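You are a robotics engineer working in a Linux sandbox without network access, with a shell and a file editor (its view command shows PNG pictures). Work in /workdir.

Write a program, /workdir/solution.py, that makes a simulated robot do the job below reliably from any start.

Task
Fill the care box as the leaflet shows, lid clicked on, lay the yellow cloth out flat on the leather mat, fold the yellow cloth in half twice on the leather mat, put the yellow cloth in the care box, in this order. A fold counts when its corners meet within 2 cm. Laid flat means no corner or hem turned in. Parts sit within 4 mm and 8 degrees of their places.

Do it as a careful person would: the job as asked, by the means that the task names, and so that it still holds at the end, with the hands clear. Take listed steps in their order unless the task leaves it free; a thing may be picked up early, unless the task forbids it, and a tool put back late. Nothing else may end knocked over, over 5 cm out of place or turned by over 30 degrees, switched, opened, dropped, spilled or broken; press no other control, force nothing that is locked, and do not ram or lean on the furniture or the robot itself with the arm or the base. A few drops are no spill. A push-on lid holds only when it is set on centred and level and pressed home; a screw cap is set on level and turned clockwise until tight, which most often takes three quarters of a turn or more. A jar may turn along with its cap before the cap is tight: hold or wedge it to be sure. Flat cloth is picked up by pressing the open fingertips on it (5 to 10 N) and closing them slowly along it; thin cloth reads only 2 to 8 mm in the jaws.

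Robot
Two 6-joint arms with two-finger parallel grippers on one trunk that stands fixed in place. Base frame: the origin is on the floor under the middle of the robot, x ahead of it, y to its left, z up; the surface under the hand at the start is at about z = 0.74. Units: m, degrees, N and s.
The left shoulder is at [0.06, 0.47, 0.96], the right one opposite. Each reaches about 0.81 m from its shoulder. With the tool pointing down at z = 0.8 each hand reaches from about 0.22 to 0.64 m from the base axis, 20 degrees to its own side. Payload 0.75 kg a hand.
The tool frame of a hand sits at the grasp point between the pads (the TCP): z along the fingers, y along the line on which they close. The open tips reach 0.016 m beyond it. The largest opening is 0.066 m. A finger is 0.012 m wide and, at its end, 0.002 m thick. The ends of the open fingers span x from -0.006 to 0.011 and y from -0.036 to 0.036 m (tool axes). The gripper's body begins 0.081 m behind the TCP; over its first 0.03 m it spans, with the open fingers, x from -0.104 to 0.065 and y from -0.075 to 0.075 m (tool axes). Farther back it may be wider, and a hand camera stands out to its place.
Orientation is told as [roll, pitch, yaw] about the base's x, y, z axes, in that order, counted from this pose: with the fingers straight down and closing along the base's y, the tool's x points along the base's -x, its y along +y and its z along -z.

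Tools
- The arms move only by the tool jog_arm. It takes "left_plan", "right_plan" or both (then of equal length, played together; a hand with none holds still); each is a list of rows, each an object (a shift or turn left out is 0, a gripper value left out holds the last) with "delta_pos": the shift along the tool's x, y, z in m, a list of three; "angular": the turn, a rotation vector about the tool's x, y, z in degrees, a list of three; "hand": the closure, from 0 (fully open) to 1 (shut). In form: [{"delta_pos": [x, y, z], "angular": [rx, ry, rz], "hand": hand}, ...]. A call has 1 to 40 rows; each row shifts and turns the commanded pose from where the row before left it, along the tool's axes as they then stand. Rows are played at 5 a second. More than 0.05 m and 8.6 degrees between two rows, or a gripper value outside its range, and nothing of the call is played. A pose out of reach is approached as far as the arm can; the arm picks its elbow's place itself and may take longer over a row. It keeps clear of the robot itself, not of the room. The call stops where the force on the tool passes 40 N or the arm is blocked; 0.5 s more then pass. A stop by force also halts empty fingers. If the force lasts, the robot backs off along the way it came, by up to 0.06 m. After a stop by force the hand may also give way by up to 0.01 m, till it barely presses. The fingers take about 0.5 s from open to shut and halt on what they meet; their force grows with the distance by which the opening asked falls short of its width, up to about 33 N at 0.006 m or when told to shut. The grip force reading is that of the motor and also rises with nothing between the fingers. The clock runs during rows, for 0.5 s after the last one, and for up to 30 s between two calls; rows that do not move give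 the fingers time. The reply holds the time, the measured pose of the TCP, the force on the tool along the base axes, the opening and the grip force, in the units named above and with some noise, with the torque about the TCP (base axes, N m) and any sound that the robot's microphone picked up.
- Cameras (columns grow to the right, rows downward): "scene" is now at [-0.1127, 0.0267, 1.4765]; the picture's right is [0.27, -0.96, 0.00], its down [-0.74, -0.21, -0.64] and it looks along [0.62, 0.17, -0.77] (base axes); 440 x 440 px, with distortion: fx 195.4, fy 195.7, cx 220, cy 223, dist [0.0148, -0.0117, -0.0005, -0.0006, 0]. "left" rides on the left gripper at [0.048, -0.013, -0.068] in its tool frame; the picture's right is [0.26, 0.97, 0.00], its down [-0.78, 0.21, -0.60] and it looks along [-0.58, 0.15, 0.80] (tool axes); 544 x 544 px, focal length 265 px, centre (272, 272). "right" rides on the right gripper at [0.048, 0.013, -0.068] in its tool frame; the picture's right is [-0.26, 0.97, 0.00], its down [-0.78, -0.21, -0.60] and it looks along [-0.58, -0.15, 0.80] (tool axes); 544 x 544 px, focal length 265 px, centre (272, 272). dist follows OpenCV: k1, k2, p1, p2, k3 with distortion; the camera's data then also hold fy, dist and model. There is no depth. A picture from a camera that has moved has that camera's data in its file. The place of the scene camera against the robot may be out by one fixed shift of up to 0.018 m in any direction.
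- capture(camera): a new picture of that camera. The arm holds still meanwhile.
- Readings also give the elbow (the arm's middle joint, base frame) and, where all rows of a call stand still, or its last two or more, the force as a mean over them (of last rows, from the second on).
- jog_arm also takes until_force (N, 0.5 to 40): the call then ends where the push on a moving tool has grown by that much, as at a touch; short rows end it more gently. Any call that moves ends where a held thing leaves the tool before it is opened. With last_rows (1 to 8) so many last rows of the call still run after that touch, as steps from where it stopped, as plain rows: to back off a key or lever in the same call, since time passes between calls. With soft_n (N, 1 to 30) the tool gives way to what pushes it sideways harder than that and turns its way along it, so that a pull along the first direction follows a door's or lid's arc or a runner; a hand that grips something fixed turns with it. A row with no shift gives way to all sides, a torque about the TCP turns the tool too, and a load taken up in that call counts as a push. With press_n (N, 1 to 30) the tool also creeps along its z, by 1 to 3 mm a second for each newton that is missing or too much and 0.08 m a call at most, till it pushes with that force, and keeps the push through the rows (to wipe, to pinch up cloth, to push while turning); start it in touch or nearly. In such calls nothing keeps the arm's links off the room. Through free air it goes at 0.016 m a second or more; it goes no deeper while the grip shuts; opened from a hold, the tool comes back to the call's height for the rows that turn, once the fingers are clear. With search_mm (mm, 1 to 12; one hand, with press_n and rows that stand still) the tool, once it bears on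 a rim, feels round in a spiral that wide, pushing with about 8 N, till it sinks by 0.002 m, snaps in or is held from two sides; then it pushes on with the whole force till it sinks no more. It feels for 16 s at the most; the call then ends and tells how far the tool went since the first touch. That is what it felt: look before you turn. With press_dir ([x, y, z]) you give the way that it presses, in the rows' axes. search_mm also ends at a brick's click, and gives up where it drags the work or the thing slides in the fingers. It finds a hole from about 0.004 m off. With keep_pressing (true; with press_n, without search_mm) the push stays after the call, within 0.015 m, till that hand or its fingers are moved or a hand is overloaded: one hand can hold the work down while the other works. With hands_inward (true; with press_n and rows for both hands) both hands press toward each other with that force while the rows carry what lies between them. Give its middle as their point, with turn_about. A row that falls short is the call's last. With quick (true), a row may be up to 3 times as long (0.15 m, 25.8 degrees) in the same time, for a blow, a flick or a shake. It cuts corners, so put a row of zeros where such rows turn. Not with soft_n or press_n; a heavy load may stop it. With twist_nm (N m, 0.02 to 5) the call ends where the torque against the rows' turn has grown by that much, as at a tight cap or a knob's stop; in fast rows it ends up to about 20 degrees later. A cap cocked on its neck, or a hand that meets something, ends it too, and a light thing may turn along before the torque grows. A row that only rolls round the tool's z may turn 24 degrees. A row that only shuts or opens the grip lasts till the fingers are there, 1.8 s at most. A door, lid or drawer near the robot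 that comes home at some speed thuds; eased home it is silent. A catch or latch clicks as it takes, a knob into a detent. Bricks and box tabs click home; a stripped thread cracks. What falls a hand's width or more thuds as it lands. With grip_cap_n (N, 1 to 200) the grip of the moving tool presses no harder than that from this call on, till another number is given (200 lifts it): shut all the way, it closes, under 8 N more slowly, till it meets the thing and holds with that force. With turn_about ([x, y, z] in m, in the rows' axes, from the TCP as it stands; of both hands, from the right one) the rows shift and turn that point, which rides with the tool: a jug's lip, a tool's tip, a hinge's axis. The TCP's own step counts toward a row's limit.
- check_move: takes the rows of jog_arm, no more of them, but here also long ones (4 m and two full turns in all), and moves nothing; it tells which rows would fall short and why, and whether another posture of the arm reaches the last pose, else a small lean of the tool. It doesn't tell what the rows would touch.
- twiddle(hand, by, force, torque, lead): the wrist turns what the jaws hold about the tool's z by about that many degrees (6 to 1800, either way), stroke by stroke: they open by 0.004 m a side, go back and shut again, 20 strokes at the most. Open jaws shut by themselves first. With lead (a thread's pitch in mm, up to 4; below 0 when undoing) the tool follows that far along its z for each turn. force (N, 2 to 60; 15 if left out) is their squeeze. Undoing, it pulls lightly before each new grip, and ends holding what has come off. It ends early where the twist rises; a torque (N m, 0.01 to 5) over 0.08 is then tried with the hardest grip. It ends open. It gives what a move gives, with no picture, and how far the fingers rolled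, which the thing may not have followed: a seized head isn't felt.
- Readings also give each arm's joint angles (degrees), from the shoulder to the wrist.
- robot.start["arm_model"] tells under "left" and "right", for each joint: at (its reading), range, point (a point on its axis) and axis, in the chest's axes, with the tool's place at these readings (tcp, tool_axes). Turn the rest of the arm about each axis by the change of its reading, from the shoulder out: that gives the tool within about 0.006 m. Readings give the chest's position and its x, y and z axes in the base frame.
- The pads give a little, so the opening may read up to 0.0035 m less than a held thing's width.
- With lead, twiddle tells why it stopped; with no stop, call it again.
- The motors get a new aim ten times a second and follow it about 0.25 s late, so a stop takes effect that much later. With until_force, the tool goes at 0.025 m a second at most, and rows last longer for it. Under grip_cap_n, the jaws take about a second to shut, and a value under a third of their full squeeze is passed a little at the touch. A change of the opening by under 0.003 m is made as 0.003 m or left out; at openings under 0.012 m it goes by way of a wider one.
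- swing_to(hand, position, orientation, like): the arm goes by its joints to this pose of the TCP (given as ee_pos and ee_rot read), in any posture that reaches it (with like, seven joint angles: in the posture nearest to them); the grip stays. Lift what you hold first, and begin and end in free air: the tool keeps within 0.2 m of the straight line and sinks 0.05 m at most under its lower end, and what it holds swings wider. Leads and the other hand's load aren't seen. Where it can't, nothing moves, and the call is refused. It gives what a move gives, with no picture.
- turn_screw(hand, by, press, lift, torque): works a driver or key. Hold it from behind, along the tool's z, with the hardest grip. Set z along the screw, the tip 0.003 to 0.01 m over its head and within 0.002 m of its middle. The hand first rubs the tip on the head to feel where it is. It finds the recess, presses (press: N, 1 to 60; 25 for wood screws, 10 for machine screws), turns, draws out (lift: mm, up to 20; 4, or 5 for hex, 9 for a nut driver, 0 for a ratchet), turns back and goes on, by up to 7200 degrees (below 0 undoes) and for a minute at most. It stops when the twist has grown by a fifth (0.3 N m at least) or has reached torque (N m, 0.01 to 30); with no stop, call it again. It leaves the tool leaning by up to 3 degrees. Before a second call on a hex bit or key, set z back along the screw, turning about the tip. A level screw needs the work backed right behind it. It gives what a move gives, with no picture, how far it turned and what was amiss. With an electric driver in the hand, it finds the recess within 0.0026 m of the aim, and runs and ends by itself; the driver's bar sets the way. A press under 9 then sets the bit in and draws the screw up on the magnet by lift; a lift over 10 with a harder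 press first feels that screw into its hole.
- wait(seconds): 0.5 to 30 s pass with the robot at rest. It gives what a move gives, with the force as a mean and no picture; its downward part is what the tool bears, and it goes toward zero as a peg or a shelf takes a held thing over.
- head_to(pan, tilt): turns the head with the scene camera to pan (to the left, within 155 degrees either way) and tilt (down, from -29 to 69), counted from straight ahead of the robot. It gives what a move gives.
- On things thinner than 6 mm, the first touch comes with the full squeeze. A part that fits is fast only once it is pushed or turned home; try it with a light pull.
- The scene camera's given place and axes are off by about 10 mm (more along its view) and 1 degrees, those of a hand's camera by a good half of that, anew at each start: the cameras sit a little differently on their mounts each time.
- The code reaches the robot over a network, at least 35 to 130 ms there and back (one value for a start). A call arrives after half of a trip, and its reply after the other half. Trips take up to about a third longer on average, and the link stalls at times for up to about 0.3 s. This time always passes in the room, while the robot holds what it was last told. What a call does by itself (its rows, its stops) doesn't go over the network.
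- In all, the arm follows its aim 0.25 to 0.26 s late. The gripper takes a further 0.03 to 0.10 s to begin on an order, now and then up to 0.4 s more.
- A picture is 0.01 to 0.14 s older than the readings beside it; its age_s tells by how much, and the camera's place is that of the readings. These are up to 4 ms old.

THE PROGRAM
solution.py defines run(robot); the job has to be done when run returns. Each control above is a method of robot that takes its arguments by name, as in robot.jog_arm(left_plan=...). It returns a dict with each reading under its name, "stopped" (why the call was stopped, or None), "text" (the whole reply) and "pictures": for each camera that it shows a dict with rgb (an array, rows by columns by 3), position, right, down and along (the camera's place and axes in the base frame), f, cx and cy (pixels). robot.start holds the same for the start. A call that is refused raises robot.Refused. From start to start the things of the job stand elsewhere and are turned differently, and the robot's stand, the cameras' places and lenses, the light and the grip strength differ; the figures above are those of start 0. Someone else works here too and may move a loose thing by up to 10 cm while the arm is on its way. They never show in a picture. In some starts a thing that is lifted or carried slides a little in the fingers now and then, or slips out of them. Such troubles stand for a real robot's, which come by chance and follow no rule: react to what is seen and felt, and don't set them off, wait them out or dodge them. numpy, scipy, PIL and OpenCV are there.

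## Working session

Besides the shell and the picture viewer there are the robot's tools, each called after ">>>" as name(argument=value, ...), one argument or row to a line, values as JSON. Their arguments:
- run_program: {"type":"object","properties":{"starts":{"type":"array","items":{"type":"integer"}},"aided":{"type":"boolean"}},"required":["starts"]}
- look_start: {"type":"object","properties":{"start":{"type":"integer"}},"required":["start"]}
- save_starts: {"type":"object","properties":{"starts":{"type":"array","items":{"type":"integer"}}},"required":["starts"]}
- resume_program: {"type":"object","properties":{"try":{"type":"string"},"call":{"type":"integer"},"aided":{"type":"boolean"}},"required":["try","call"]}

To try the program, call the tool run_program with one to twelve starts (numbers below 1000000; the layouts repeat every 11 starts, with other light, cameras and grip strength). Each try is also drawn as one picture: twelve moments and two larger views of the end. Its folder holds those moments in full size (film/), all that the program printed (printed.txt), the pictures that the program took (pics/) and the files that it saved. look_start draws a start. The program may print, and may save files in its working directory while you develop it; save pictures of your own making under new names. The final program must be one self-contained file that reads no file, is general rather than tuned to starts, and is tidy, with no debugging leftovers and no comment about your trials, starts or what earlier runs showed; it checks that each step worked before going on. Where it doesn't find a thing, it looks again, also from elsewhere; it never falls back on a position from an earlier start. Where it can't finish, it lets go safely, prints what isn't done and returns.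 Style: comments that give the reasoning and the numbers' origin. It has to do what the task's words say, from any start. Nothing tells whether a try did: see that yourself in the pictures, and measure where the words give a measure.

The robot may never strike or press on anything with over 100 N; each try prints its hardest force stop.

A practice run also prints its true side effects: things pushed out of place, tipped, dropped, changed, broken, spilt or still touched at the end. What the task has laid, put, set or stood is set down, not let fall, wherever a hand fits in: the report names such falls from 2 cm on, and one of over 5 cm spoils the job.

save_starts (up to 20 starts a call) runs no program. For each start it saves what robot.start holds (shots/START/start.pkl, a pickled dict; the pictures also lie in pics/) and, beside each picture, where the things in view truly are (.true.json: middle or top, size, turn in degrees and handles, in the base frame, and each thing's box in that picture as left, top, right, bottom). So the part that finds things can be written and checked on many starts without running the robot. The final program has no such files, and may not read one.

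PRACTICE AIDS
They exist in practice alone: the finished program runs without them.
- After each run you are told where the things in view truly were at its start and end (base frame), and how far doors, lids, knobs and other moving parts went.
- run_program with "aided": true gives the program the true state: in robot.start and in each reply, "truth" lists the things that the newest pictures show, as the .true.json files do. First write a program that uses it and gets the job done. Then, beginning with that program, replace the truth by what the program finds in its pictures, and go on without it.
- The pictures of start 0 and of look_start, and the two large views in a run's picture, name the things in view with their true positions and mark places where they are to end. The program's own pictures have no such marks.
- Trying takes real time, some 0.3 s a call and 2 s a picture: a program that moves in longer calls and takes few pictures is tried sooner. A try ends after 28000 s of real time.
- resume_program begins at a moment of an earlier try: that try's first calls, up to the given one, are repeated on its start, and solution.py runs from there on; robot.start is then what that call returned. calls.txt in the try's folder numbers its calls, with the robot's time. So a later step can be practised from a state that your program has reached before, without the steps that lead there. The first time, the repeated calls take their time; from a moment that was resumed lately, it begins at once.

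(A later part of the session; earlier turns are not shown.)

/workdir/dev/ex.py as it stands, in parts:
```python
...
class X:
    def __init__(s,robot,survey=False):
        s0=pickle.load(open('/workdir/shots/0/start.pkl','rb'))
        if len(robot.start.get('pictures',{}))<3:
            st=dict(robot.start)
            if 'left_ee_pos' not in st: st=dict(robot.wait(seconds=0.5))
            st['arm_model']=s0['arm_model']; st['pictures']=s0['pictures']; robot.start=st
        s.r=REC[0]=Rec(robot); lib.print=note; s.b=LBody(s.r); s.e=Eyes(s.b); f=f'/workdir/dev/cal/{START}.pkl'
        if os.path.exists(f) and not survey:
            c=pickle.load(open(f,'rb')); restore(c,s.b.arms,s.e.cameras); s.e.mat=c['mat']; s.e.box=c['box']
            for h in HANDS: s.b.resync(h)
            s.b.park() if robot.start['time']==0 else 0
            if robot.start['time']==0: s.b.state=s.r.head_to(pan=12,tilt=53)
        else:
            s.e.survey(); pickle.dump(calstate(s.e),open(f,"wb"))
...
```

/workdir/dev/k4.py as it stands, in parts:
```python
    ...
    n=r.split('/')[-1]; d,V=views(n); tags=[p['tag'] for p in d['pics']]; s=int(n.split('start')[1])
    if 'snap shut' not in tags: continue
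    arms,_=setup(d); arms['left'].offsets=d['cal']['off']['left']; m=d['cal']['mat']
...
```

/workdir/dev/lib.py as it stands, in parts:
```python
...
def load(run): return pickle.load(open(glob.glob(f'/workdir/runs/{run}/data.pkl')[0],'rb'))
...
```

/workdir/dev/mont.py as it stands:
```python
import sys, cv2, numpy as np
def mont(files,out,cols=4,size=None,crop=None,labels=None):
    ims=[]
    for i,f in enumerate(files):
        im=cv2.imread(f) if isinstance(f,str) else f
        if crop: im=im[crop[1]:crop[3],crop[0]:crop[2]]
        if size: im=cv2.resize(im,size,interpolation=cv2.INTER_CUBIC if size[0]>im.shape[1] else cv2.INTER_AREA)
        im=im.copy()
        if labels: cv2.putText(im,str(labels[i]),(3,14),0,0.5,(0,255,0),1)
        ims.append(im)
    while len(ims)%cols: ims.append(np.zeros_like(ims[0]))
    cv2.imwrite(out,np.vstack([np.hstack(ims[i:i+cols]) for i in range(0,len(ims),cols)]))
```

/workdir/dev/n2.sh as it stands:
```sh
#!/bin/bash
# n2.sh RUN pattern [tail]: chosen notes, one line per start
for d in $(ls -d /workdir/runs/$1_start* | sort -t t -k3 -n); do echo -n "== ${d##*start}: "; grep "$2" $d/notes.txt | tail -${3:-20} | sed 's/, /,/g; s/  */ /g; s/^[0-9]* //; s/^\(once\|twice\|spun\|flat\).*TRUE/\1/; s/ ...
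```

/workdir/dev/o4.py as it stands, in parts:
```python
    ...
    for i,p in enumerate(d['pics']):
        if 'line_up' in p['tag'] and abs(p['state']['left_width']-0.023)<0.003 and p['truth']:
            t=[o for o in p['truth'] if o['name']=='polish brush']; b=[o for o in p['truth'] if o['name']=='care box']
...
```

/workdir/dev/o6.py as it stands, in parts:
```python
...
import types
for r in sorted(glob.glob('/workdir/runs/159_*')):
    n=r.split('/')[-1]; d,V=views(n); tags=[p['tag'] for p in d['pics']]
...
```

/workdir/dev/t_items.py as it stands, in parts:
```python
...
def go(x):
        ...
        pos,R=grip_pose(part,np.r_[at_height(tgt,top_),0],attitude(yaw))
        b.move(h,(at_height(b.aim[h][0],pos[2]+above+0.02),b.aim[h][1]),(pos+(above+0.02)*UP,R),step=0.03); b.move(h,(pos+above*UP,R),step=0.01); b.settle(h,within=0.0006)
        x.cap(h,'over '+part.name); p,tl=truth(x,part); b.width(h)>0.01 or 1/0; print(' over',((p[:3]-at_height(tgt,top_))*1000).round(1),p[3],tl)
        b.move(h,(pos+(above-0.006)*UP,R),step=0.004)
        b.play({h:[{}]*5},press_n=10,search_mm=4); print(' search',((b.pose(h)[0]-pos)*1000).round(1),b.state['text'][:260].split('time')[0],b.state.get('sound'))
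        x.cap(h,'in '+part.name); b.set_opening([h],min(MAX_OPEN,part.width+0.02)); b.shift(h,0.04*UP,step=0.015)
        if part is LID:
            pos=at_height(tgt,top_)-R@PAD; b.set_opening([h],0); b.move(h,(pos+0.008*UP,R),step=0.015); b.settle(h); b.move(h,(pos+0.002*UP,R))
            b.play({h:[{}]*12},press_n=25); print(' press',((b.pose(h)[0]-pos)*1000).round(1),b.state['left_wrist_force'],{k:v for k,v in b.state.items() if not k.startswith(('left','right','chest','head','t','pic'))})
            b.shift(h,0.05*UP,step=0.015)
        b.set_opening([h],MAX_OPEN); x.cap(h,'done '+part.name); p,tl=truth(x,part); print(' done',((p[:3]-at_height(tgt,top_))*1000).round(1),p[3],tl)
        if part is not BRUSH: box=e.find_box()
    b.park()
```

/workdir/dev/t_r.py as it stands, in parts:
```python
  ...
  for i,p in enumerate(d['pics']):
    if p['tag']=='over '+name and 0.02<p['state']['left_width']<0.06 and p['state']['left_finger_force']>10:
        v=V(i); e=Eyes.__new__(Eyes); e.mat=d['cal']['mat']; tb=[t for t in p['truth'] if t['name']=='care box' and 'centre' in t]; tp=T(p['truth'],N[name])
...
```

```bash
cd /workdir; dev/n2.sh 159 ' P \(once\|shut\|landed\|mid\|end\)\|EDGE\|width' 12 | cut -c1-700; grep -n -A45 'def fold_twice' dev/i_cloth_159.py; grep -n -A14 'def plough' dev/i_cloth_159.py
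```

```text
== 0: w18|w2|w18|once A [458,327] D [-3,-1] CB [-1,-5] 759|w3|shut A [459,330] D [-4,-1] CB [-6,-5] 762|landed A [458,339] D [-3,0] B [-6,-82,21] C [-9,-85,20] 783|EDGE 15.9 -0.5|mid A [458,339] D [-3,0] B [17,-9,1] C [13,-11,2] 762|end A [461,332] D [-3,-1] B [18,-14,0] C [18,-15,1] 757|w53|shut A [513,146] D [-2,3] B [-10,-19,0] C [-10,-19,1] 777|
== 1: w|w48|w2|
== 2: w21|w21|w19|once A [456,326] D [-3,2] CB [2,0] 755|w24|shut A [456,326] D [-3,2] CB [-10,0] 763|landed A [451,339] D [-3,2] B [-10,-84,13] C [-17,-80,14] 783|EDGE 15.4 1.6|mid A [451,339] D [-2,2] B [2,-1,3] C [-20,-31,29] 773|end A [453,339] D [-2,1] B [5,-3,4] C [10,-5,6] 759|w67|shut A [496,144] D [0,2] B [-3,-6,3] C [-6,-11,6] 774|
== 3: w23|w19|w19|once A [452,333] D [-4,-3] CB [3,-4] 757|w27|shut A [454,333] D [-4,-3] CB [-11,-1] 774|landed A [465,337] D [-4,-3] B [-47,-91,44] C [-61,-86,27] 790|EDGE 9.4 -0.9|mid A [465,337] D [-4,-3] B [-18,4,4] C [-21,2,4] 765|end A [463,326] D [-3,-3] B [-11,4,1] C [-7,1,1] 758|w49|shut A [502,132] D [-3,2] B [4,10,2] C [-3,0,1] 772|
== 5: w47|w18|w22|once A [458,323] D [-2,2] CB [0,2] 751|w22|shut A [458,323] D [-2,2] CB [-15,5] 759|landed A [461,332] D [-2,3] B [-26,-69,44] C [-29,-69,16] 792|EDGE 13.0 -2.0|mid A [461,332] D [-2,3] B [-4,8,5] C [-24,-41,27] 771|end A [458,315] D [-3,1] B [0,4,2] C [5,-1,4] 760|w97|shut A [485,135] D [2,3] B [4,0,2] C [-2,-7,6] 771|
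== 6: w18|w2|w2|once A [457,328] D [-4,0] CB [2,-2] 757|w23|shut A [457,328] D [-4,0] CB [0,-2] 762|landed A [449,341] D [-4,0] B [-7,-82,8] C [-7,-80,8] 795|EDGE 12.8 4.4|mid A [450,341] D [-5,0] B [0,-2,5] C [-7,-25,22] 768|end A [455,341] D [-5,0] B [4,-1,1] C [7,-8,1] 763|w61|shut A [496,130] D [0,5] B [-1,-4,1] C [-10,-9,1] 771|
== 8: w23|w17|w2|once A [457,361] D [-5,2] CB [0,1] 755|w55|shut A [457,361] D [-5,2] CB [-1,0] 763|landed A [452,367] D [-5,2] B [-6,-71,12] C [-9,-51,4] 783|EDGE 3.8 5.7|mid A [452,368] D [-5,1] B [-22,-58,30] C [-15,-42,0] 781|end A [447,340] D [-4,0] B [-4,6,3] C [3,-2,1] 765|w46|shut A [494,172] D [0,6] B [6,4,4] C [-6,-6,1] 777|
== 9: w2|w2|w2|once A [451,329] D [-3,-7] CB [-11,-10] 758|w2|shut A [451,331] D [-3,-7] CB [-15,-5] 768|landed A [457,332] D [-3,-7] B [-36,-81,13] C [-41,-75,14] 797|EDGE 6.4 2.0|mid A [457,332] D [-3,-7] B [-13,12,1] C [-38,-12,17] 771|end A [467,336] D [-2,-9] B [-9,11,2] C [-15,6,2] 760|w88|shut A [491,129] D [-9,2] B [10,10,2] C [5,15,2] 770|
== 10: w21|w21|w2|once A [467,324] D [-5,0] CB [0,-2] 757|w32|shut A [467,323] D [-5,1] CB [-6,-1] 761|landed A [467,319] D [-5,1] B [-22,-71,27] C [-36,-72,36] 781|EDGE -2.4 0.8|mid A [467,319] D [-5,1] B [-1,-4,1] C [-9,-17,6] 758|end A [472,316] D [-5,0] B [4,-4,0] C [5,-5,1] 758|w83|shut A [497,139] D [-1,5] B [-3,-5,1] C [-5,-6,1] 772|
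== 11: w23|w19|w19|once A [467,318] D [-1,-14] CB [-35,-13] 757|w23|shut A [469,315] D [-2,-13] CB [-41,9] 759|landed A [472,320] D [-3,-14] B [-62,-83,1] C [-65,-53,24] 779|EDGE 3.3 4.0|mid A [471,320] D [-2,-14] B [-49,-43,38] C [-45,-21,15] 785|end A [481,323] D [-4,-18] B [3,1,5] C [-20,-11,10] 759|w72|shut A [517,141] D [-19,-1] B [1,-3,4] C [-17,19,9] 775|
== 12: w2|w2|w43|once A [462,326] D [-2,-4] CB [-3,-6] 756|w3|shut A [462,326] D [-2,-4] CB [-8,-6] 762|landed A [453,327] D [-2,-3] B [-5,-69,19] C [-9,-71,16] 783|EDGE -1.5 3.9|mid A [453,327] D [-2,-3] B [1,-6,11] C [-3,-10,16] 760|end A [458,326] D [-1,-3] B [8,-4,3] C [8,-5,4] 757|w22|shut A [511,133] D [-4,2] B [-5,-8,5] C [-8,-9,5] 774|
== 16: w22|w19|w19|once A [464,320] D [-4,1] CB [-1,-2] 758|w19|shut A [465,319] D [-4,2] CB [-8,-1] 772|landed A [463,332] D [-3,2] B [-5,-74,13] C [-20,-78,21] 782|EDGE 14.2 1.7|mid A [463,332] D [-3,2] B [0,-3,0] C [-17,-12,1] 765|end A [463,324] D [-3,1] B [2,-3,2] C [5,-6,2] 761|w33|shut A [478,126] D [0,3] B [-4,-3,2] C [-10,-6,2] 773|
472:    def fold_twice(self, sheet):
473-        """Takes both layers at the right end and lays them on the left end."""
474-        body, left, ahead = self.body, sheet.left, sheet.ahead
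475-        if not self.plough(sheet.edge(sheet.corners[1] - 0.07 * ahead, -left), left, 0.0035, 0.05):
476-            raise Miss("the cloth's end was not gripped")
477-        probe("shut")
478-        snap("shut")
479-        start, axes = body.fingertips("left"), body.pose("left")[1]
480-        end = sheet.edge(sheet.corners[2] - 0.067 * ahead, left)
481-        goal = end - 0.042 * left + 0.016 * UP
482-
483-        def on_arc(t, lean):
484-            tips = start + (goal - start) * (1 - np.cos(np.pi * t)) / 2 + 0.08 * np.sin(np.pi * t) * UP
485-            turned = rot(-np.radians(lean) * ahead) @ axes
486-            return {"left": (tips - TIP * turned[:, 2], turned)}
487-
488-        # The lean in mid-air tips the loose corners over to the proper side.
489-        self.carry(*(on_arc(t, np.interp(t, [0, 0.45, 0.6], [0, 45, 0])) for t in np.linspace(0.05, 1, 20)), step=0.015)
490-        body.settle("left", within=0.002, tries=2)
491-        probe("landed")
492-        snap("landed")
493-        # The lower half may have been dragged along, turning about the near end of the new fold.
494-        shift, turn = self.left_edge(end, left)
495-        note("   EDGE", round(1000 * shift, 1), round(turn, 1))
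496-        goal = goal + shift * left - np.radians(turn) * 0.1 * ahead
497-        left, ahead, axes = (about_z(turn) @ way for way in (left, ahead, axes))
498-        self.carry(on_arc(1, 0), on_arc(1, 49), step=0.01)
499-        self.unhand("left", left)
500-        sheet = self.look(sheet.centre + 0.07 * left, 0.28, 0.004)
501-        probe("mid")
502-        tell("laid", sheet)
503-        sheet = self.smooth(sheet)
504-        tell("twice", sheet)
505-        probe("end")
506-        if not sheet.is_rectangle(0.49 * CLOTH_SIDE, 0.49 * CLOTH_SIDE, 0.018):
507-            raise Miss("the second fold is uneven")
508-        return sheet
509-
510-    def fold(self):
511-        for attempt in range(6):
512-            try:
513-                return self.fold_twice(self.fold_once(self.lay_out(heaped=attempt == 0)))
514-            except Miss as miss:
515-                self.recover(miss)
516-        raise Trouble("the cloth is not folded")
517-
76:    def plough(self, edge, inward, step, opening):
77-        """Grips all layers at an edge; a pinch from above takes only the top one.
78-
79-        One finger stands still on the cloth and pins its layers.  The other, lower by
80-        `step`, comes along the mat and ploughs the edge up against it.
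81-        """
82-        pos, axes = self.touching("left", at_height(edge, self.z + step / 2) + (opening / 2 - 0.005) * inward,
83-                                  wrap(bearing(inward) + 90, 180))
84-        self.seat("left", at_tips(pos + axes @ PAD, rot(step / opening * np.cross(inward, UP)) @ axes), opening, 0.0013, 7)
85-        self.gather("left", opening, 0.0, 0.6 * opening * inward, 7, 200)
86-        return self.holds("left")
87-
88-    def rub(self, hand, force, *way, step=0.006):
89-        """Presses on where the hand stands, and goes on pressing through some poses."""
90-        body, poses = self.body, []
```

```bash
cd /workdir; cat dev/k5.py; cat dev/lib.py | head -120
```

```text
"""k5.py RUNS: per run pleat close-ups and the end from above"""
import sys,re; sys.path.insert(0,'/workdir/dev')
from lib import *
ims=[];lab=[];N=int(sys.argv[4]) if len(sys.argv)>4 else 300
for r in [q for a in sys.argv[1].split(',') for q in sorted(glob.glob(f'/workdir/runs/{a}'+('' if '_' in a else '_*')))]:
    n=r.split('/')[-1]; d,V=views(n); tags=[p['tag'] for p in d['pics']]
    for t in sys.argv[2].split(','):
        if t in('end','mid','stowed','turned','once'):
            if 'probe '+t not in tags: ims.append(np.zeros((N,N,3),np.uint8)); lab.append(''); continue
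            i=tags.index('probe '+t); c=np.array(T(d['pics'][i]['truth'],'yellow cloth')['centre'])[:2]; v=V(i-1); A=Area(c-0.12,c+0.12,0.24/N)
            im=np.clip(v.flatten(v.rgb,A,0.745),0,255).astype(np.uint8)[::-1,::-1,::-1].copy(); l=t
        elif t.startswith('S'):
            if 'probe '+t[1:] not in tags: ims.append(np.zeros((N,N,3),np.uint8)); lab.append(''); continue
            i=tags.index('probe '+t[1:]); c=V(i).project(np.array([[0.43,0.13,0.8]]))[0].astype(int); im=np.ascontiguousarray(d['pics'][i]['rgb'][c[1]-45:c[1]+45,c[0]-45:c[0]+45,::-1]); l=t
        else:
            wide=t.startswith('W'); t=t[wide:]
            if 'snap '+t not in tags: ims.append(np.zeros((N,N,3),np.uint8)); lab.append(''); continue
            p=d['pics'][tags.index('snap '+t)]; im=(p['rgb'] if wide else p['rgb'][90:310,190:410])[...,::-1].astype(np.float32)/255
            im=(np.clip(im/np.percentile(im,99.5),0,1)**0.6*255).astype(np.uint8); l=t+' %.1f'%(1000*p['state'][p['cam']+'_width'])
        ims.append(cv2.resize(im,(N,N),interpolation=cv2.INTER_CUBIC if im.shape[0]<N else cv2.INTER_AREA)); lab.append(n.replace('start','')+' '+l)
mont(ims,'/workdir/dev/m.png',cols=int(sys.argv[3]),size=(N,N),labels=lab)
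import sys,pickle,time,glob
import builtins
REC=[None]
def note(*a):
    with open('notes.txt','a') as f: builtins.print(REC[0].n if REC[0] else '',*a,file=f)
def probe(tag):
    r=REC[0]; r.tag='probe '+tag; r.capture(camera='scene'); r.tag=''
    c=[o for o in r.truth or [] if o['name']=='yellow cloth']
    if c:
        C=np.array(c[0]['own_corners'])*1000; g=lambda i,j:(C[i]-C[j]).round().astype(int).tolist(); note('   P',tag,'A',C[0,:2].round().astype(int).tolist(),'D',g(3,0)[:2],*(('CB',g(2,1)[:2]) if abs(C[0]-C[1]).max()>150 else ('B',g(1,0),'C',g(2,0))),round(1000*c[0]['top_z']))
def snap(tag,h='left'):
    r=REC[0]; r.tag='snap '+tag; r.capture(camera=h); r.tag=''
def tell(tag,s):
    mm=lambda a:(1000*np.array(a)).round().astype(int).tolist()
    c=[o for o in REC[0].truth or [] if o['name']=='yellow cloth']; t=''
    if c:
        c=c[0]; C=np.array(c['own_corners'])[:,:2]; d=np.linalg.norm(C[:,None]-C,axis=2); u=np.sort(d[np.triu_indices(4,1)])
        t='TRUE %s z%d '%(c.get('lies_open'),1000*c['top_z'])+str(mm([d[0,2],d[1,3]] if tag=='taut' else u if tag=='flat' else u[:2] if tag in('once','spun') else u))
    note(tag,'%.3f'%s.share,mm(s.sides),mm(s.diagonals),s.angles.round().astype(int).tolist(),mm(s.centre[:2]),round(s.yaw),t)
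for f in sorted(glob.glob('/workdir/src/[a-y]_*.py')): exec(compile(open(f).read(),f,'exec'))
np.set_printoptions(precision=3,suppress=True,linewidth=200)
sys.path.insert(0,'/workdir/dev')
from mont import mont
def load(run): return pickle.load(open(glob.glob(f'/workdir/runs/{run}/data.pkl')[0],'rb'))
def T(truth,name): return [o for o in truth if o['name']==name][0]
def rd(st,h): return np.array(st[h+'_ee_pos']),Rotation.from_euler('xyz',st[h+'_ee_rot'],degrees=True).as_matrix()@FINGERS_DOWN
def setup(d):
    st=d['start']; arms={h:Arm(h,st) for h in HANDS}
    cams={h:Camera(st['pictures'][h],arms[h],rd(st,h)) for h in HANDS}; cams['scene']=Camera(st['pictures']['scene'])
    return arms,cams
def draw(view,pts=(),scale=2,cols=((0,255,0),(0,0,255),(255,0,0),(255,255,0))):
    im=cv2.resize(np.clip(view.rgb[...,::-1],0,255).astype(np.uint8),None,fx=scale,fy=scale,interpolation=cv2.INTER_CUBIC)
    for P,c in zip(pts,cols):
        for p in np.reshape(P,(-1,2)):
            if np.all(abs(p)<2000): cv2.circle(im,tuple(np.round(((p+0.5)*scale-0.5)*16).astype(int)),int(12*scale**0.5),c,-1,cv2.LINE_AA,4)
    return im
def views(run):
    d=load(run); arms,cams=setup(d); c=d['cal']
    for h in HANDS: arms[h].offsets=c['off'][h]
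    for n,(a,b,m) in c['cams'].items(): cams[n].error=a; cams[n].grey=b; cams[n].mount=m
    for h in HANDS:
        P=[p for p in d['pics'][:18] if p['cam']==h]
        if len(P)>5: cams[h].fingers=cv2.dilate(np.float32(np.max([p['rgb'] for p in P],0).mean(2)<0.5*cams[h].grey[2]),np.ones((9,9)))
    return d,(lambda i:View(d['pics'][i],cams[d['pics'][i]['cam']]))

def tpose(d,i,name,start):
    t=[o for o in d['pics'][i]['truth'] if o['name']==name]
    if not t: return None
    t=t[0]; m=d['cal']['mat']; p=at_height(t['centre'],t['foot_top_z'][1])-[0.455,0.195+0.05*(start%11==8),0.742]
    return np.r_[placed(m,p),t['yaw']+m[3],t['tilt'],0]

def tpose_(t,d,start):
    m=d['cal']['mat']; return placed(m,at_height(t['centre'],t['foot_top_z'][1])-[0.455,0.195+0.05*(start%11==8),0.742])
```

```bash
cd /workdir; python3 dev/k5.py 160_start22,160_start23,160_start25,160_start26,160_start28,160_start31,160_start33 Wshut,Wlanded,mid,end 4 290
```

```text
(no output)
```

View /workdir/dev/m.png

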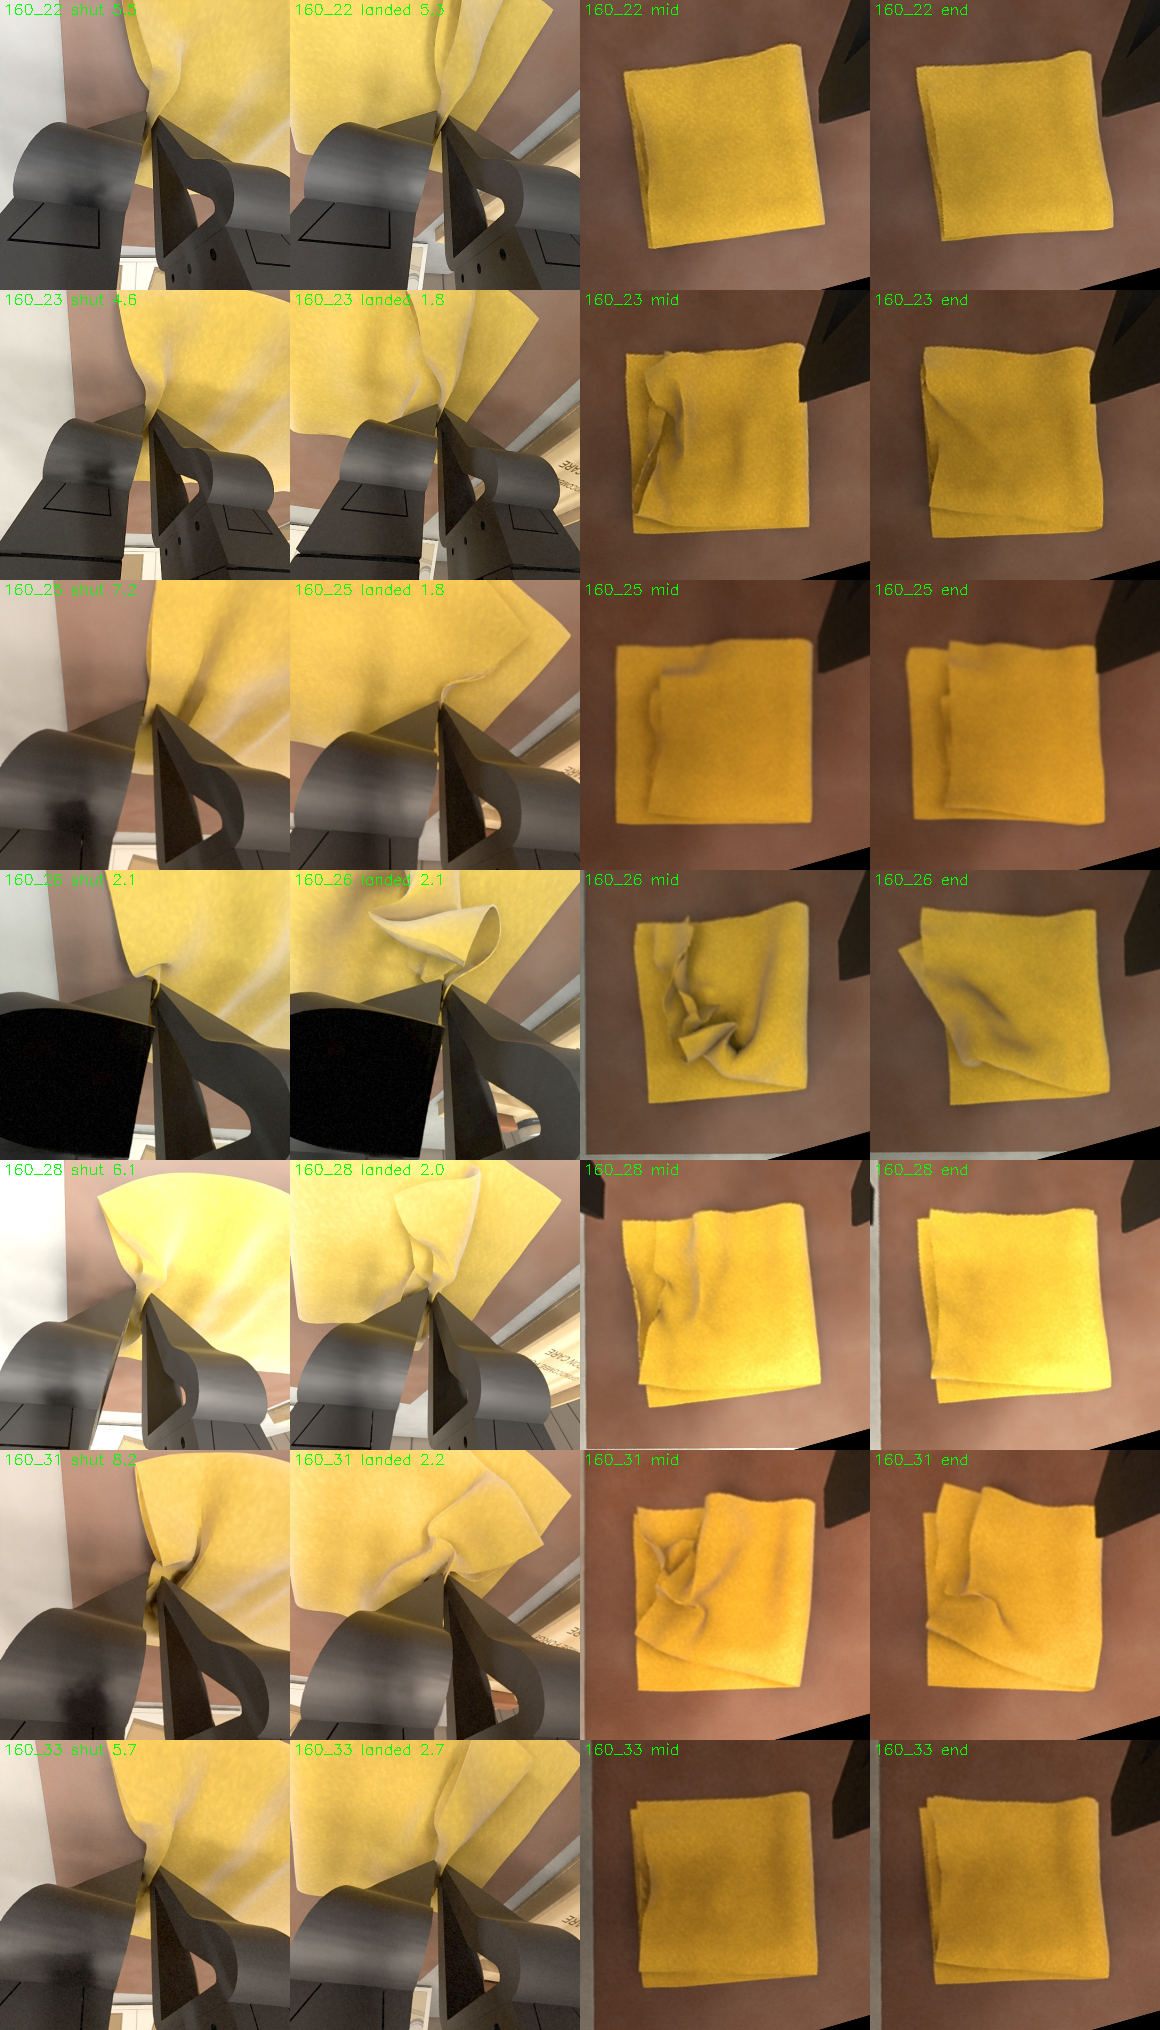

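```bash
cd /workdir; diff <(sed -n 1,100p dev/i_cloth_159.py) <(sed -n 1,110p src/i_cloth.py) | head -80; ls -t dev | head -70 | tr '\n' ' '; cat > dev/q1.py <<'E'
import sys; sys.path.insert(0,'/workdir/dev')
from lib import *
for r in sorted(glob.glob('/workdir/runs/159_*'))+sorted(glob.glob('/workdir/runs/160_*')):
    n=r.split('/')[-1]; d=load(n); tags=[p['tag'] for p in d['pics']]
    if 'snap shut' not in tags: continue
    p=d['pics'][tags.index('snap shut')]; s=p['state']
    print(n,np.round(s['left_joint angles']).astype(int),np.round(np.array(s['left_ee_pos'])*1000,1),s['left_ee_rot'],s['left_width'],s['left_finger_force'],s['left_wrist_force'],np.round(d['cal']['mat'],4))
E
python3 dev/q1.py
```

```text
4a5
> LEFT_PINCH_REACH = 0.7
8c9
< SLACK = 0.004
---
> SLACK = 0.004            # left in the hem between the hands, so that it is not torn out of them
19a21
>         self.shape = "heap"
69a72,75
>     def tipped(self, pose, inward, slope):
>         """The pose, rolled so that the outer one of the open fingers is the lower one."""
>         return at_tips(pose[0] + pose[1] @ PAD, rot(slope * np.cross(inward, UP)) @ pose[1])
> 
82,84c88,90
<         pos, axes = self.touching("left", at_height(edge, self.z + step / 2) + (opening / 2 - 0.005) * inward,
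<                                   wrap(bearing(inward) + 90, 180))
<         self.seat("left", at_tips(pos + axes @ PAD, rot(step / opening * np.cross(inward, UP)) @ axes), opening, 0.0013, 7)
---
>         pose = self.touching("left", at_height(edge, self.z + step / 2) + (opening / 2 - 0.005) * inward,
>                              wrap(bearing(inward) + 90, 180))
>         self.seat("left", self.tipped(pose, inward, step / opening), opening, 0.0013, 7)
86a93,96
> 
>     def give_up_grip(self, hand):
>         self.body.shift(hand, 0.035 * UP, step=0.015)
>         self.body.set_opening([hand], MAX_OPEN, grip_cap_n=200)
m.png cal __pycache__ o6.py t_w.py o5.py o4.py o3.py o2.py o1.py i_cloth_159.py tk.py k5.py t_x2.py roll.py k6.py t_y1.py i_cloth_tent17.py build.py i_cloth_ctx16.py t_x1.py f4.py f3.py queue.txt t_w9.py t_w8.py t_w7.py t_w5.py f2.py t_w6.py lib.py i_cloth_plough.py.bak t_w4.py t_v9.py t_w3.py t_w2.py t_w1.py k4.py k3.py t_v7.py t_v8.py k2.py k1.py sq.py n3.sh f1.py m1.png t_v6.py t_v5.py n2.sh t_v4.py t_f1.py t_v3.py t_tri.py nl.sh sc.py nn.sh t_v2.py lg.py i_cloth_v3.txt i_cloth_v2.txt t_v1.py at.py t_all.py i_cloth_v1.txt t_pl.py t_st.py t_two.py t_tent.py t_ip.py 159_start0 [52 48  0 73 -3 59 57] [385.9  70.  758.2] [2.3, -1.8, 3.9] 0.003 33.3 [5.1, -8.5, 9.5] [0.453 0.198 0.742 0.251]
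159_start10 [52 50  0 71 -4 61 52] [389.   66.3 757.9] [3.4, -2.0, -2.1] 0.0032 2.8 [3.3, -7.1, 9.0] [0.458 0.196 0.742 0.552]
159_start11 [52 52  0 66 -3 63 52] [393.9  50.8 758.4] [2.3, -1.8, -2.0] 0.0023 33.0 [4.7, -9.6, 10.0] [0.454 0.198 0.742 0.211]
159_start12 [54 48  0 74 -5 57 53] [379.8  58.8 758.1] [2.0, -4.1, -3.2] 0.003 29.1 [3.9, -8.0, 9.0] [0.454 0.202 0.741 1.321]
159_start16 [52 48  0 73 -2 61 52] [382.7  68.4 760.4] [2.3, -0.3, -0.4] 0.0019 28.6 [4.0, -8.4, 9.1] [0.459 0.199 0.741 0.473]
159_start2 [51 51  0 68 -3 65 51] [393.6  74.4 759.8] [4.9, 0.6, -1.6] 0.0024 22.4 [4.4, -8.5, 9.4] [ 0.463  0.193  0.741 -0.03 ]
159_start3 [51 47  0 75  0 58 56] [386.2  69.9 762.4] [-0.4, -0.3, 4.9] 0.0027 26.9 [4.2, -8.0, 9.1] [0.452 0.199 0.741 0.461]
159_start5 [51 49  0 71 -2 61 53] [390.   66.7 760.1] [2.0, -0.3, 1.1] 0.0022 32.8 [4.2, -9.4, 9.6] [0.459 0.199 0.741 0.535]
159_start6 [52 49  0 72 -4 60 56] [387.7  70.2 758. ] [3.3, -2.2, 2.2] 0.0023 32.3 [3.6, -7.6, 10.1] [0.456 0.196 0.742 0.332]
159_start8 [49 43  0 83 -2 54 51] [385.2 101.7 760.1] [1.2, -1.4, 0.0] 0.0055 3.7 [4.5, -6.7, 9.5] [0.453 0.251 0.743 0.406]
159_start9 [51 50  0 69 -2 63 53] [393.6  68.6 761. ] [3.3, -0.2, 1.1] 0.002 33.3 [4.5, -7.7, 9.2] [0.459 0.195 0.742 0.07 ]
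160_start22 [52 50  0 71 -3 60 57] [393.2  65.1 758.1] [1.9, -2.0, 3.5] 0.0055 5.7 [3.7, -7.7, 9.0] [0.455 0.197 0.742 0.227]
160_start23 [53 50  0 70 -5 59 53] [390.7  55.4 758.3] [2.1, -4.2, -2.6] 0.0046 3.3 [0.9, -4.1, 9.7] [0.454 0.202 0.742 1.175]
160_start25 [51 48  0 72  0 59 55] [386.4  61.5 763.4] [-0.2, -0.1, 3.3] 0.0072 11.9 [3.8, -7.7, 9.2] [0.45  0.2   0.741 0.451]
160_start26 [52 51  0 68 -5 64 53] [393.5  68.9 760.2] [5.3, -1.5, -0.9] 0.0021 32.0 [4.7, -8.3, 9.6] [0.466 0.197 0.743 0.24 ]
160_start28 [52 51  0 68 -4 62 59] [393.8  60.8 758. ] [3.0, -2.3, 4.6] 0.0061 4.6 [3.5, -7.9, 9.4] [0.458 0.198 0.743 0.336]
160_start29 [50 52  0 65  1 67 58] [398.7  67.6 762.2] [3.1, 3.1, 9.6] 0.0017 25.3 [4.5, -7.8, 8.5] [ 0.462  0.198  0.74  -0.069]
160_start31 [51 50  0 69 -3 63 51] [393.9  68.7 762.7] [3.2, -0.4, -1.6] 0.0082 28.0 [4.0, -7.3, 9.1] [0.459 0.196 0.741 0.106]
160_start33 [52 48  0 73 -3 59 55] [390.3  70.4 758.2] [2.0, -1.9, 1.6] 0.0057 3.4 [3.7, -8.1, 9.5] [0.454 0.197 0.741 0.342]
```

```bash
cd /workdir; python3 dev/k5.py 159_start0,159_start2,159_start3,159_start5,159_start6,159_start8,159_start9,159_start10,159_start12,159_start16 Wshut,Wlanded,mid 6 250
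```

```text
(no output)
```

View /workdir/dev/m.png

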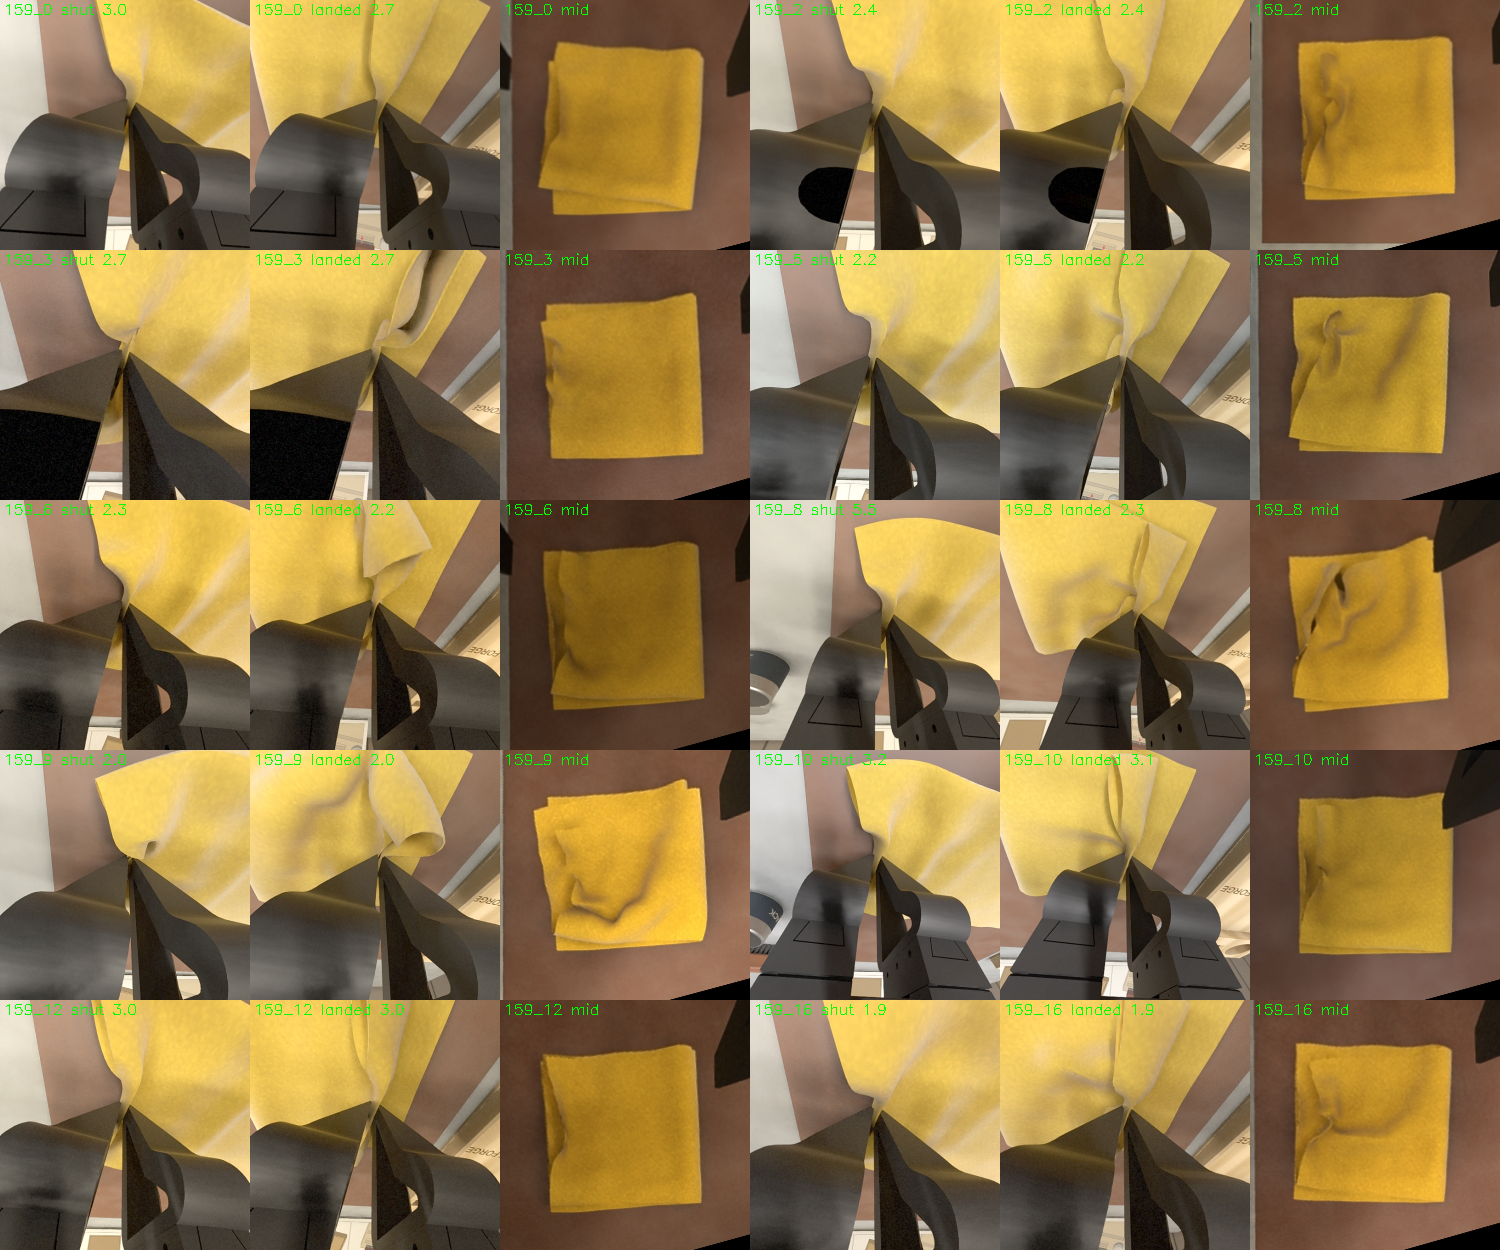

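```bash
cd /workdir; sed -n 459,470p runs/160_start22/calls.txt | cut -c1-900; python3 - <<'E'
import sys; sys.path.insert(0,'/workdir/dev')
from lib import *
d=load('160_start23'); print(d.keys())
for k in d:
    if isinstance(d[k],list): print(k,len(d[k]),str(d[k][-1])[:600])
E
sed -n 1,80p dev/ex.py; grep -n -A32 'def press' src/b_motion.py
```

```text
459 642.1 s jog_arm
460 643.2 s jog_arm
461 644.8 s jog_arm
462 647.1 s jog_arm
463 647.3 s capture
464 647.5 s capture
465 655.1 s jog_arm
466 656.2 s jog_arm
467 657.1 s jog_arm
468 658.0 s jog_arm
469 658.2 s capture
470 658.3 s capture
dict_keys(['pics', 'start', 'cal', 'log', 'slog'])
pics 87 {'position': array([-0.115,  0.019,  1.472]), 'right': array([ 0.206, -0.979,  0.   ]), 'down': array([-0.781, -0.165, -0.602]), 'along': array([ 0.59 ,  0.124, -0.798]), 'f': 188.0, 'cx': 220.0, 'cy': 223.0, 'fy': 188.2, 'dist': array([ 0.015, -0.012, -0.001, -0.001,  0.   ]), 'model': 'radial', 'age_s': 0.044, 'rgb': array([[[ 49,  39,  30],
        [ 48,  38,  30],
        [ 40,  32,  23],
        ...,
        [ 76,  66,  52],
        [ 95,  85,  68],
        [ 98,  86,  70]],

       [[ 50,  41,  30],
        [ 49,  41,  30],
        [ 43,  36,  25],
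        ...,
        [ 86,  75,  61],
 
log 466 {'h': 'left', 'n': 536, 'cmd': (array([0.334, 0.473, 1.083]), array([[-0.999, -0.   ,  0.036],
       [ 0.002,  0.999,  0.053],
       [-0.036,  0.053, -0.998]])), 'before': (array([0.403, 0.507, 0.937]), array([[-0.999,  0.025, -0.046],
       [ 0.023,  0.999,  0.045],
       [ 0.047,  0.044, -0.998]])), 'read': (array([0.334, 0.473, 1.079]), array([[-1.   ,  0.002,  0.026],
       [ 0.003,  0.999,  0.054],
       [-0.026,  0.054, -0.998]])), 'o': {}, 'stop': False, 'rows': 5}
slog 55 ('left', 2, array([-0.004,  0.003, -0.003]), array([-0.001, -0.   ,  0.   ]), {'within': 0.002, 'tries': 3})
"""dev harness: Body+Eyes with logging, and state kept for resume_program"""
import sys; sys.path.insert(0,'/workdir/dev')
from lib import *
import lib,os,re,traceback
START=int(re.search(r'start(\d+)',os.getcwd()).group(1)) if 'start' in os.getcwd() else -1
class Rec:
    def __init__(s,robot): s.r=robot; s.start=robot.start; s.Refused=robot.Refused; s.pics=[]; s.state=robot.start; s.truth=None; s.tag=''; s.n=0; s.last={}
    def capture(s,camera):
        r=s.r.capture(camera=camera); s.n+=1; pic=r['pictures'][camera]; pic['cam']=camera; pic['tag']=s.tag or ' '.join(f.name for f in traceback.extract_stack()[-5:-2] if f.name not in('go','run','shoot'))[-22:]; pic['n']=s.n
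        pic['state']={k:v for k,v in s.state.items() if k not in('pictures','truth','text')}
        pic['truth']=s.truth=r.get('truth'); s.pics.append(pic); return r
    def __getattr__(s,k):
        f=getattr(s.r,k)
        def g(**a):
            s.n+=1; s.state=f(**a)
            if s.state.get('stopped') and 'until_force' not in a and 'search_mm' not in a: note('STOP',s.n,s.state['stopped'].split(';')[0][8:90])
            odd=[l for l in s.state.get('text','').split('\n') if l and not l.startswith(('left','right','chest','head','time','heard','stopped','stops so far'))and 'stops so far' not in l]
            if odd and not s.state.get('stopped'): note('TEXT',odd,[k for k in s.state if not k.startswith(('left','right','chest','head','t','pic','stopped'))])
            if s.state.get('heard'): note('HEARD',s.n,s.state['heard'])
            return s.state
        return g
def calstate(e): return dict(off={h:e.body.arms[h].offsets for h in HANDS},cams={n:(c.error,c.grey,getattr(c,'mount',None)) for n,c in e.cameras.items()},fingers={n:c.fingers for n,c in e.cameras.items()},mat=e.mat,box=e.box)
def restore(c,arms,cams):
    for h in HANDS: arms[h].offsets=c['off'][h]
    for n,(a,b,m) in c['cams'].items(): cams[n].error=a; cams[n].grey=b; cams[n].mount=m
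    for n,f in c.get('fingers',{}).items(): cams[n].fingers=f
class LBody(Body):
    def play(s,plans,**o):
        before={h:s.reading(h) for h in plans}; cmd={h:s.command[h] for h in plans}
        r=Body.play(s,plans,**o)
        s.__dict__.setdefault('log',[]).extend(dict(h=h,n=s.robot.n,cmd=cmd[h],before=before[h],read=s.reading(h),o=o,stop=r,rows=len(plans[h])) for h in plans)
        return r
    def settle(s,*hands,**k):
        n=s.robot.n; m0=[s.aim[h][0]-s.pose(h)[0] for h in hands]; Body.settle(s,*hands,**k)
        s.__dict__.setdefault('slog',[]).extend((h,s.robot.n-n,m,s.aim[h][0]-s.pose(h)[0],k) for h,m in zip(hands,m0))
class X:
    def __init__(s,robot,survey=False):
        s0=pickle.load(open('/workdir/shots/0/start.pkl','rb'))
        if len(robot.start.get('pictures',{}))<3:
            st=dict(robot.start)
            if 'left_ee_pos' not in st: st=dict(robot.wait(seconds=0.5))
            st['arm_model']=s0['arm_model']; st['pictures']=s0['pictures']; robot.start=st
        s.r=REC[0]=Rec(robot); lib.print=note; s.b=LBody(s.r); s.e=Eyes(s.b); f=f'/workdir/dev/cal/{START}.pkl'
        if os.path.exists(f) and not survey:
            c=pickle.load(open(f,'rb')); restore(c,s.b.arms,s.e.cameras); s.e.mat=c['mat']; s.e.box=c['box']
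            for h in HANDS: s.b.resync(h)
            s.b.park() if robot.start['time']==0 else 0
            if robot.start['time']==0: s.b.state=s.r.head_to(pan=12,tilt=53)
        else:
            s.e.survey(); pickle.dump(calstate(s.e),open(f,"wb"))
    def cap(s,cam,tag=''):
        s.r.tag=tag; v=View(s.r.capture(camera=cam)['pictures'][cam],s.e.cameras[cam]); s.r.tag=''; return v
    def T(s,name): return T(s.r.truth,name)
    def cloth(s,tag=''):
        s.cap('scene',tag); c=s.T('yellow cloth'); C=np.array(c['own_corners'])
        print(s.r.n,tag,'cloth',(C*1000).round().astype(int).tolist(),c.get('lies_open'),c.get('top_z'),{k:v for k,v in c.items() if k not in('own_corners','lies_open','top_z','name','corners','box','centre')} or '')
        s.off=s.e.mat[:3]-np.array([0.455,0.195+0.05*(START%11==8),0.742]); return C+s.off[:C.shape[1]]
    def st(s,h,tag=''):
        S=s.b.state; print(s.r.n,tag,h,'t',S['time'],'tip',s.b.fingertips(h),'F',S[h+'_wrist_force'],'w',S[h+'_width'],S[h+'_finger_force'],{k:v for k,v in S.items() if not k.startswith(('left','right','chest','head','t','pic','stopped'))} or '')
    def save(s): pickle.dump({'pics':s.r.pics,'start':s.r.start,'cal':calstate(s.e),'log':s.b.__dict__.get('log'),'slog':s.b.__dict__.get('slog')},open('data.pkl','wb'))
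    def P(s,h,tip,yaw,least=0,R=None,level=False):
        tip=np.array(tip,float); R=s.b.arms[h].leaning(tip,yaw,level,least) if R is None else R; return tip-TIP*R[:,2],R
def main(go,**k):
    def run(robot):
        x=X(robot,**k)
        try: go(x)
        except Exception as e: note(traceback.format_exc()); print(repr(e))
        finally: x.save()
    return run
def pinch(x,h,p,yaw,w=0.036,zt=0.741,press=6,n=6,cap=False,R=None,least=0,roll=0,sweep=0,soft=None,tag='',gcap=200,wend=0.0):
    b=x.b; A=b.arms[h]; A.REACH=0.575; pos,R=x.P(h,at_height(p,zt),yaw,R=R,level=True,least=least); del A.REACH
    R=R@rot([np.radians(roll-sweep),0,0]); cx=0.004-0.0045*np.clip(R[2,0]/0.15,-1,1); pos=at_height(p,zt)-TIP*R[:,2]-cx*R[:,0]
    b.travel(h,pos+0.03*UP,R,opening=w); b.move(h,(pos+0.012*UP,R),step=0.02); b.settle(h,within=0.001,tries=3)
    b.move(h,(pos+0.001*UP,R),step=0.01)
    o=dict(press_n=press,press_dir=(R.T@-UP).tolist())
    if soft: o['soft_n']=soft
    b.play({h:[{}]*5},**o)
    a=b.pose(h)[1]; t0=b.fingertips(h)+cx*a[:,0]; F=b.state[h+'_wrist_force'][2]
    if cap==True: x.cap(h,'pressed')
    o.pop('soft_n',0); w0=b.width(h)
252:    def press(self, hand, force, rows, **options):
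253-        """Plays rows while the hand presses straight down."""
254-        down = self.reading(hand)[1].T @ -UP
255-        return self.play({hand: rows}, press_n=force, press_dir=down.tolist(), **options)
256-
257-    def lower(self, hand, pose, above=0.004, within=0.001):
258-        """Comes down to a pose, squaring up the hand a little above it."""
259-        stopped = self.move(hand, raised(pose, above), step=0.02)
260-        self.settle(hand, within=within)
261-        return stopped or self.move(hand, pose, step=0.006)
262-
263-    def back_off(self, *hands):
264-        """Lets go without flinging anything, and rises clear."""
265-        for hand in hands:
266-            self.set_opening([hand], min(self.width(hand) + 0.014, MAX_OPEN))
267-        apart = at_height(self.aim["left"][0] - self.aim["right"][0], 0)
268-        if norm(apart) < 0.25:                  # side by side, they would block each other's way up
269-            self.move_both({hand: (self.aim[hand][0] - 0.06 * self.arms[hand].sign * unit(apart) + 0.02 * UP, self.aim[hand][1])
270-                            for hand in HANDS})
271-        for hand in hands:
272-            if self.aim[hand][0][2] < CLEAR_Z - 0.01:
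273-                self.move(hand, (at_height(self.aim[hand][0], CLEAR_Z), self.aim[hand][1]), step=0.02)
274-        self.set_opening(hands, MAX_OPEN, grip_cap_n=200)
275-
276-    def travel(self, hand, pos, axes, **options):
277-        """Goes to a pose by way of a height that clears everything on the table."""
278-        (now, now_axes), way = self.aim[hand], []
279-        if norm((pos - now)[:2]) > 0.03 or norm(rot_vec(now_axes.T @ axes)) > 0.3:
280-            if now[2] < CLEAR_Z - 0.01:
281-                way.append((at_height(now, CLEAR_Z), now_axes))
282-            if pos[2] < CLEAR_Z - 0.01:
283-                way.append((at_height(pos, CLEAR_Z), axes))
284-        return self.move(hand, *way, (pos, axes), **options)
```

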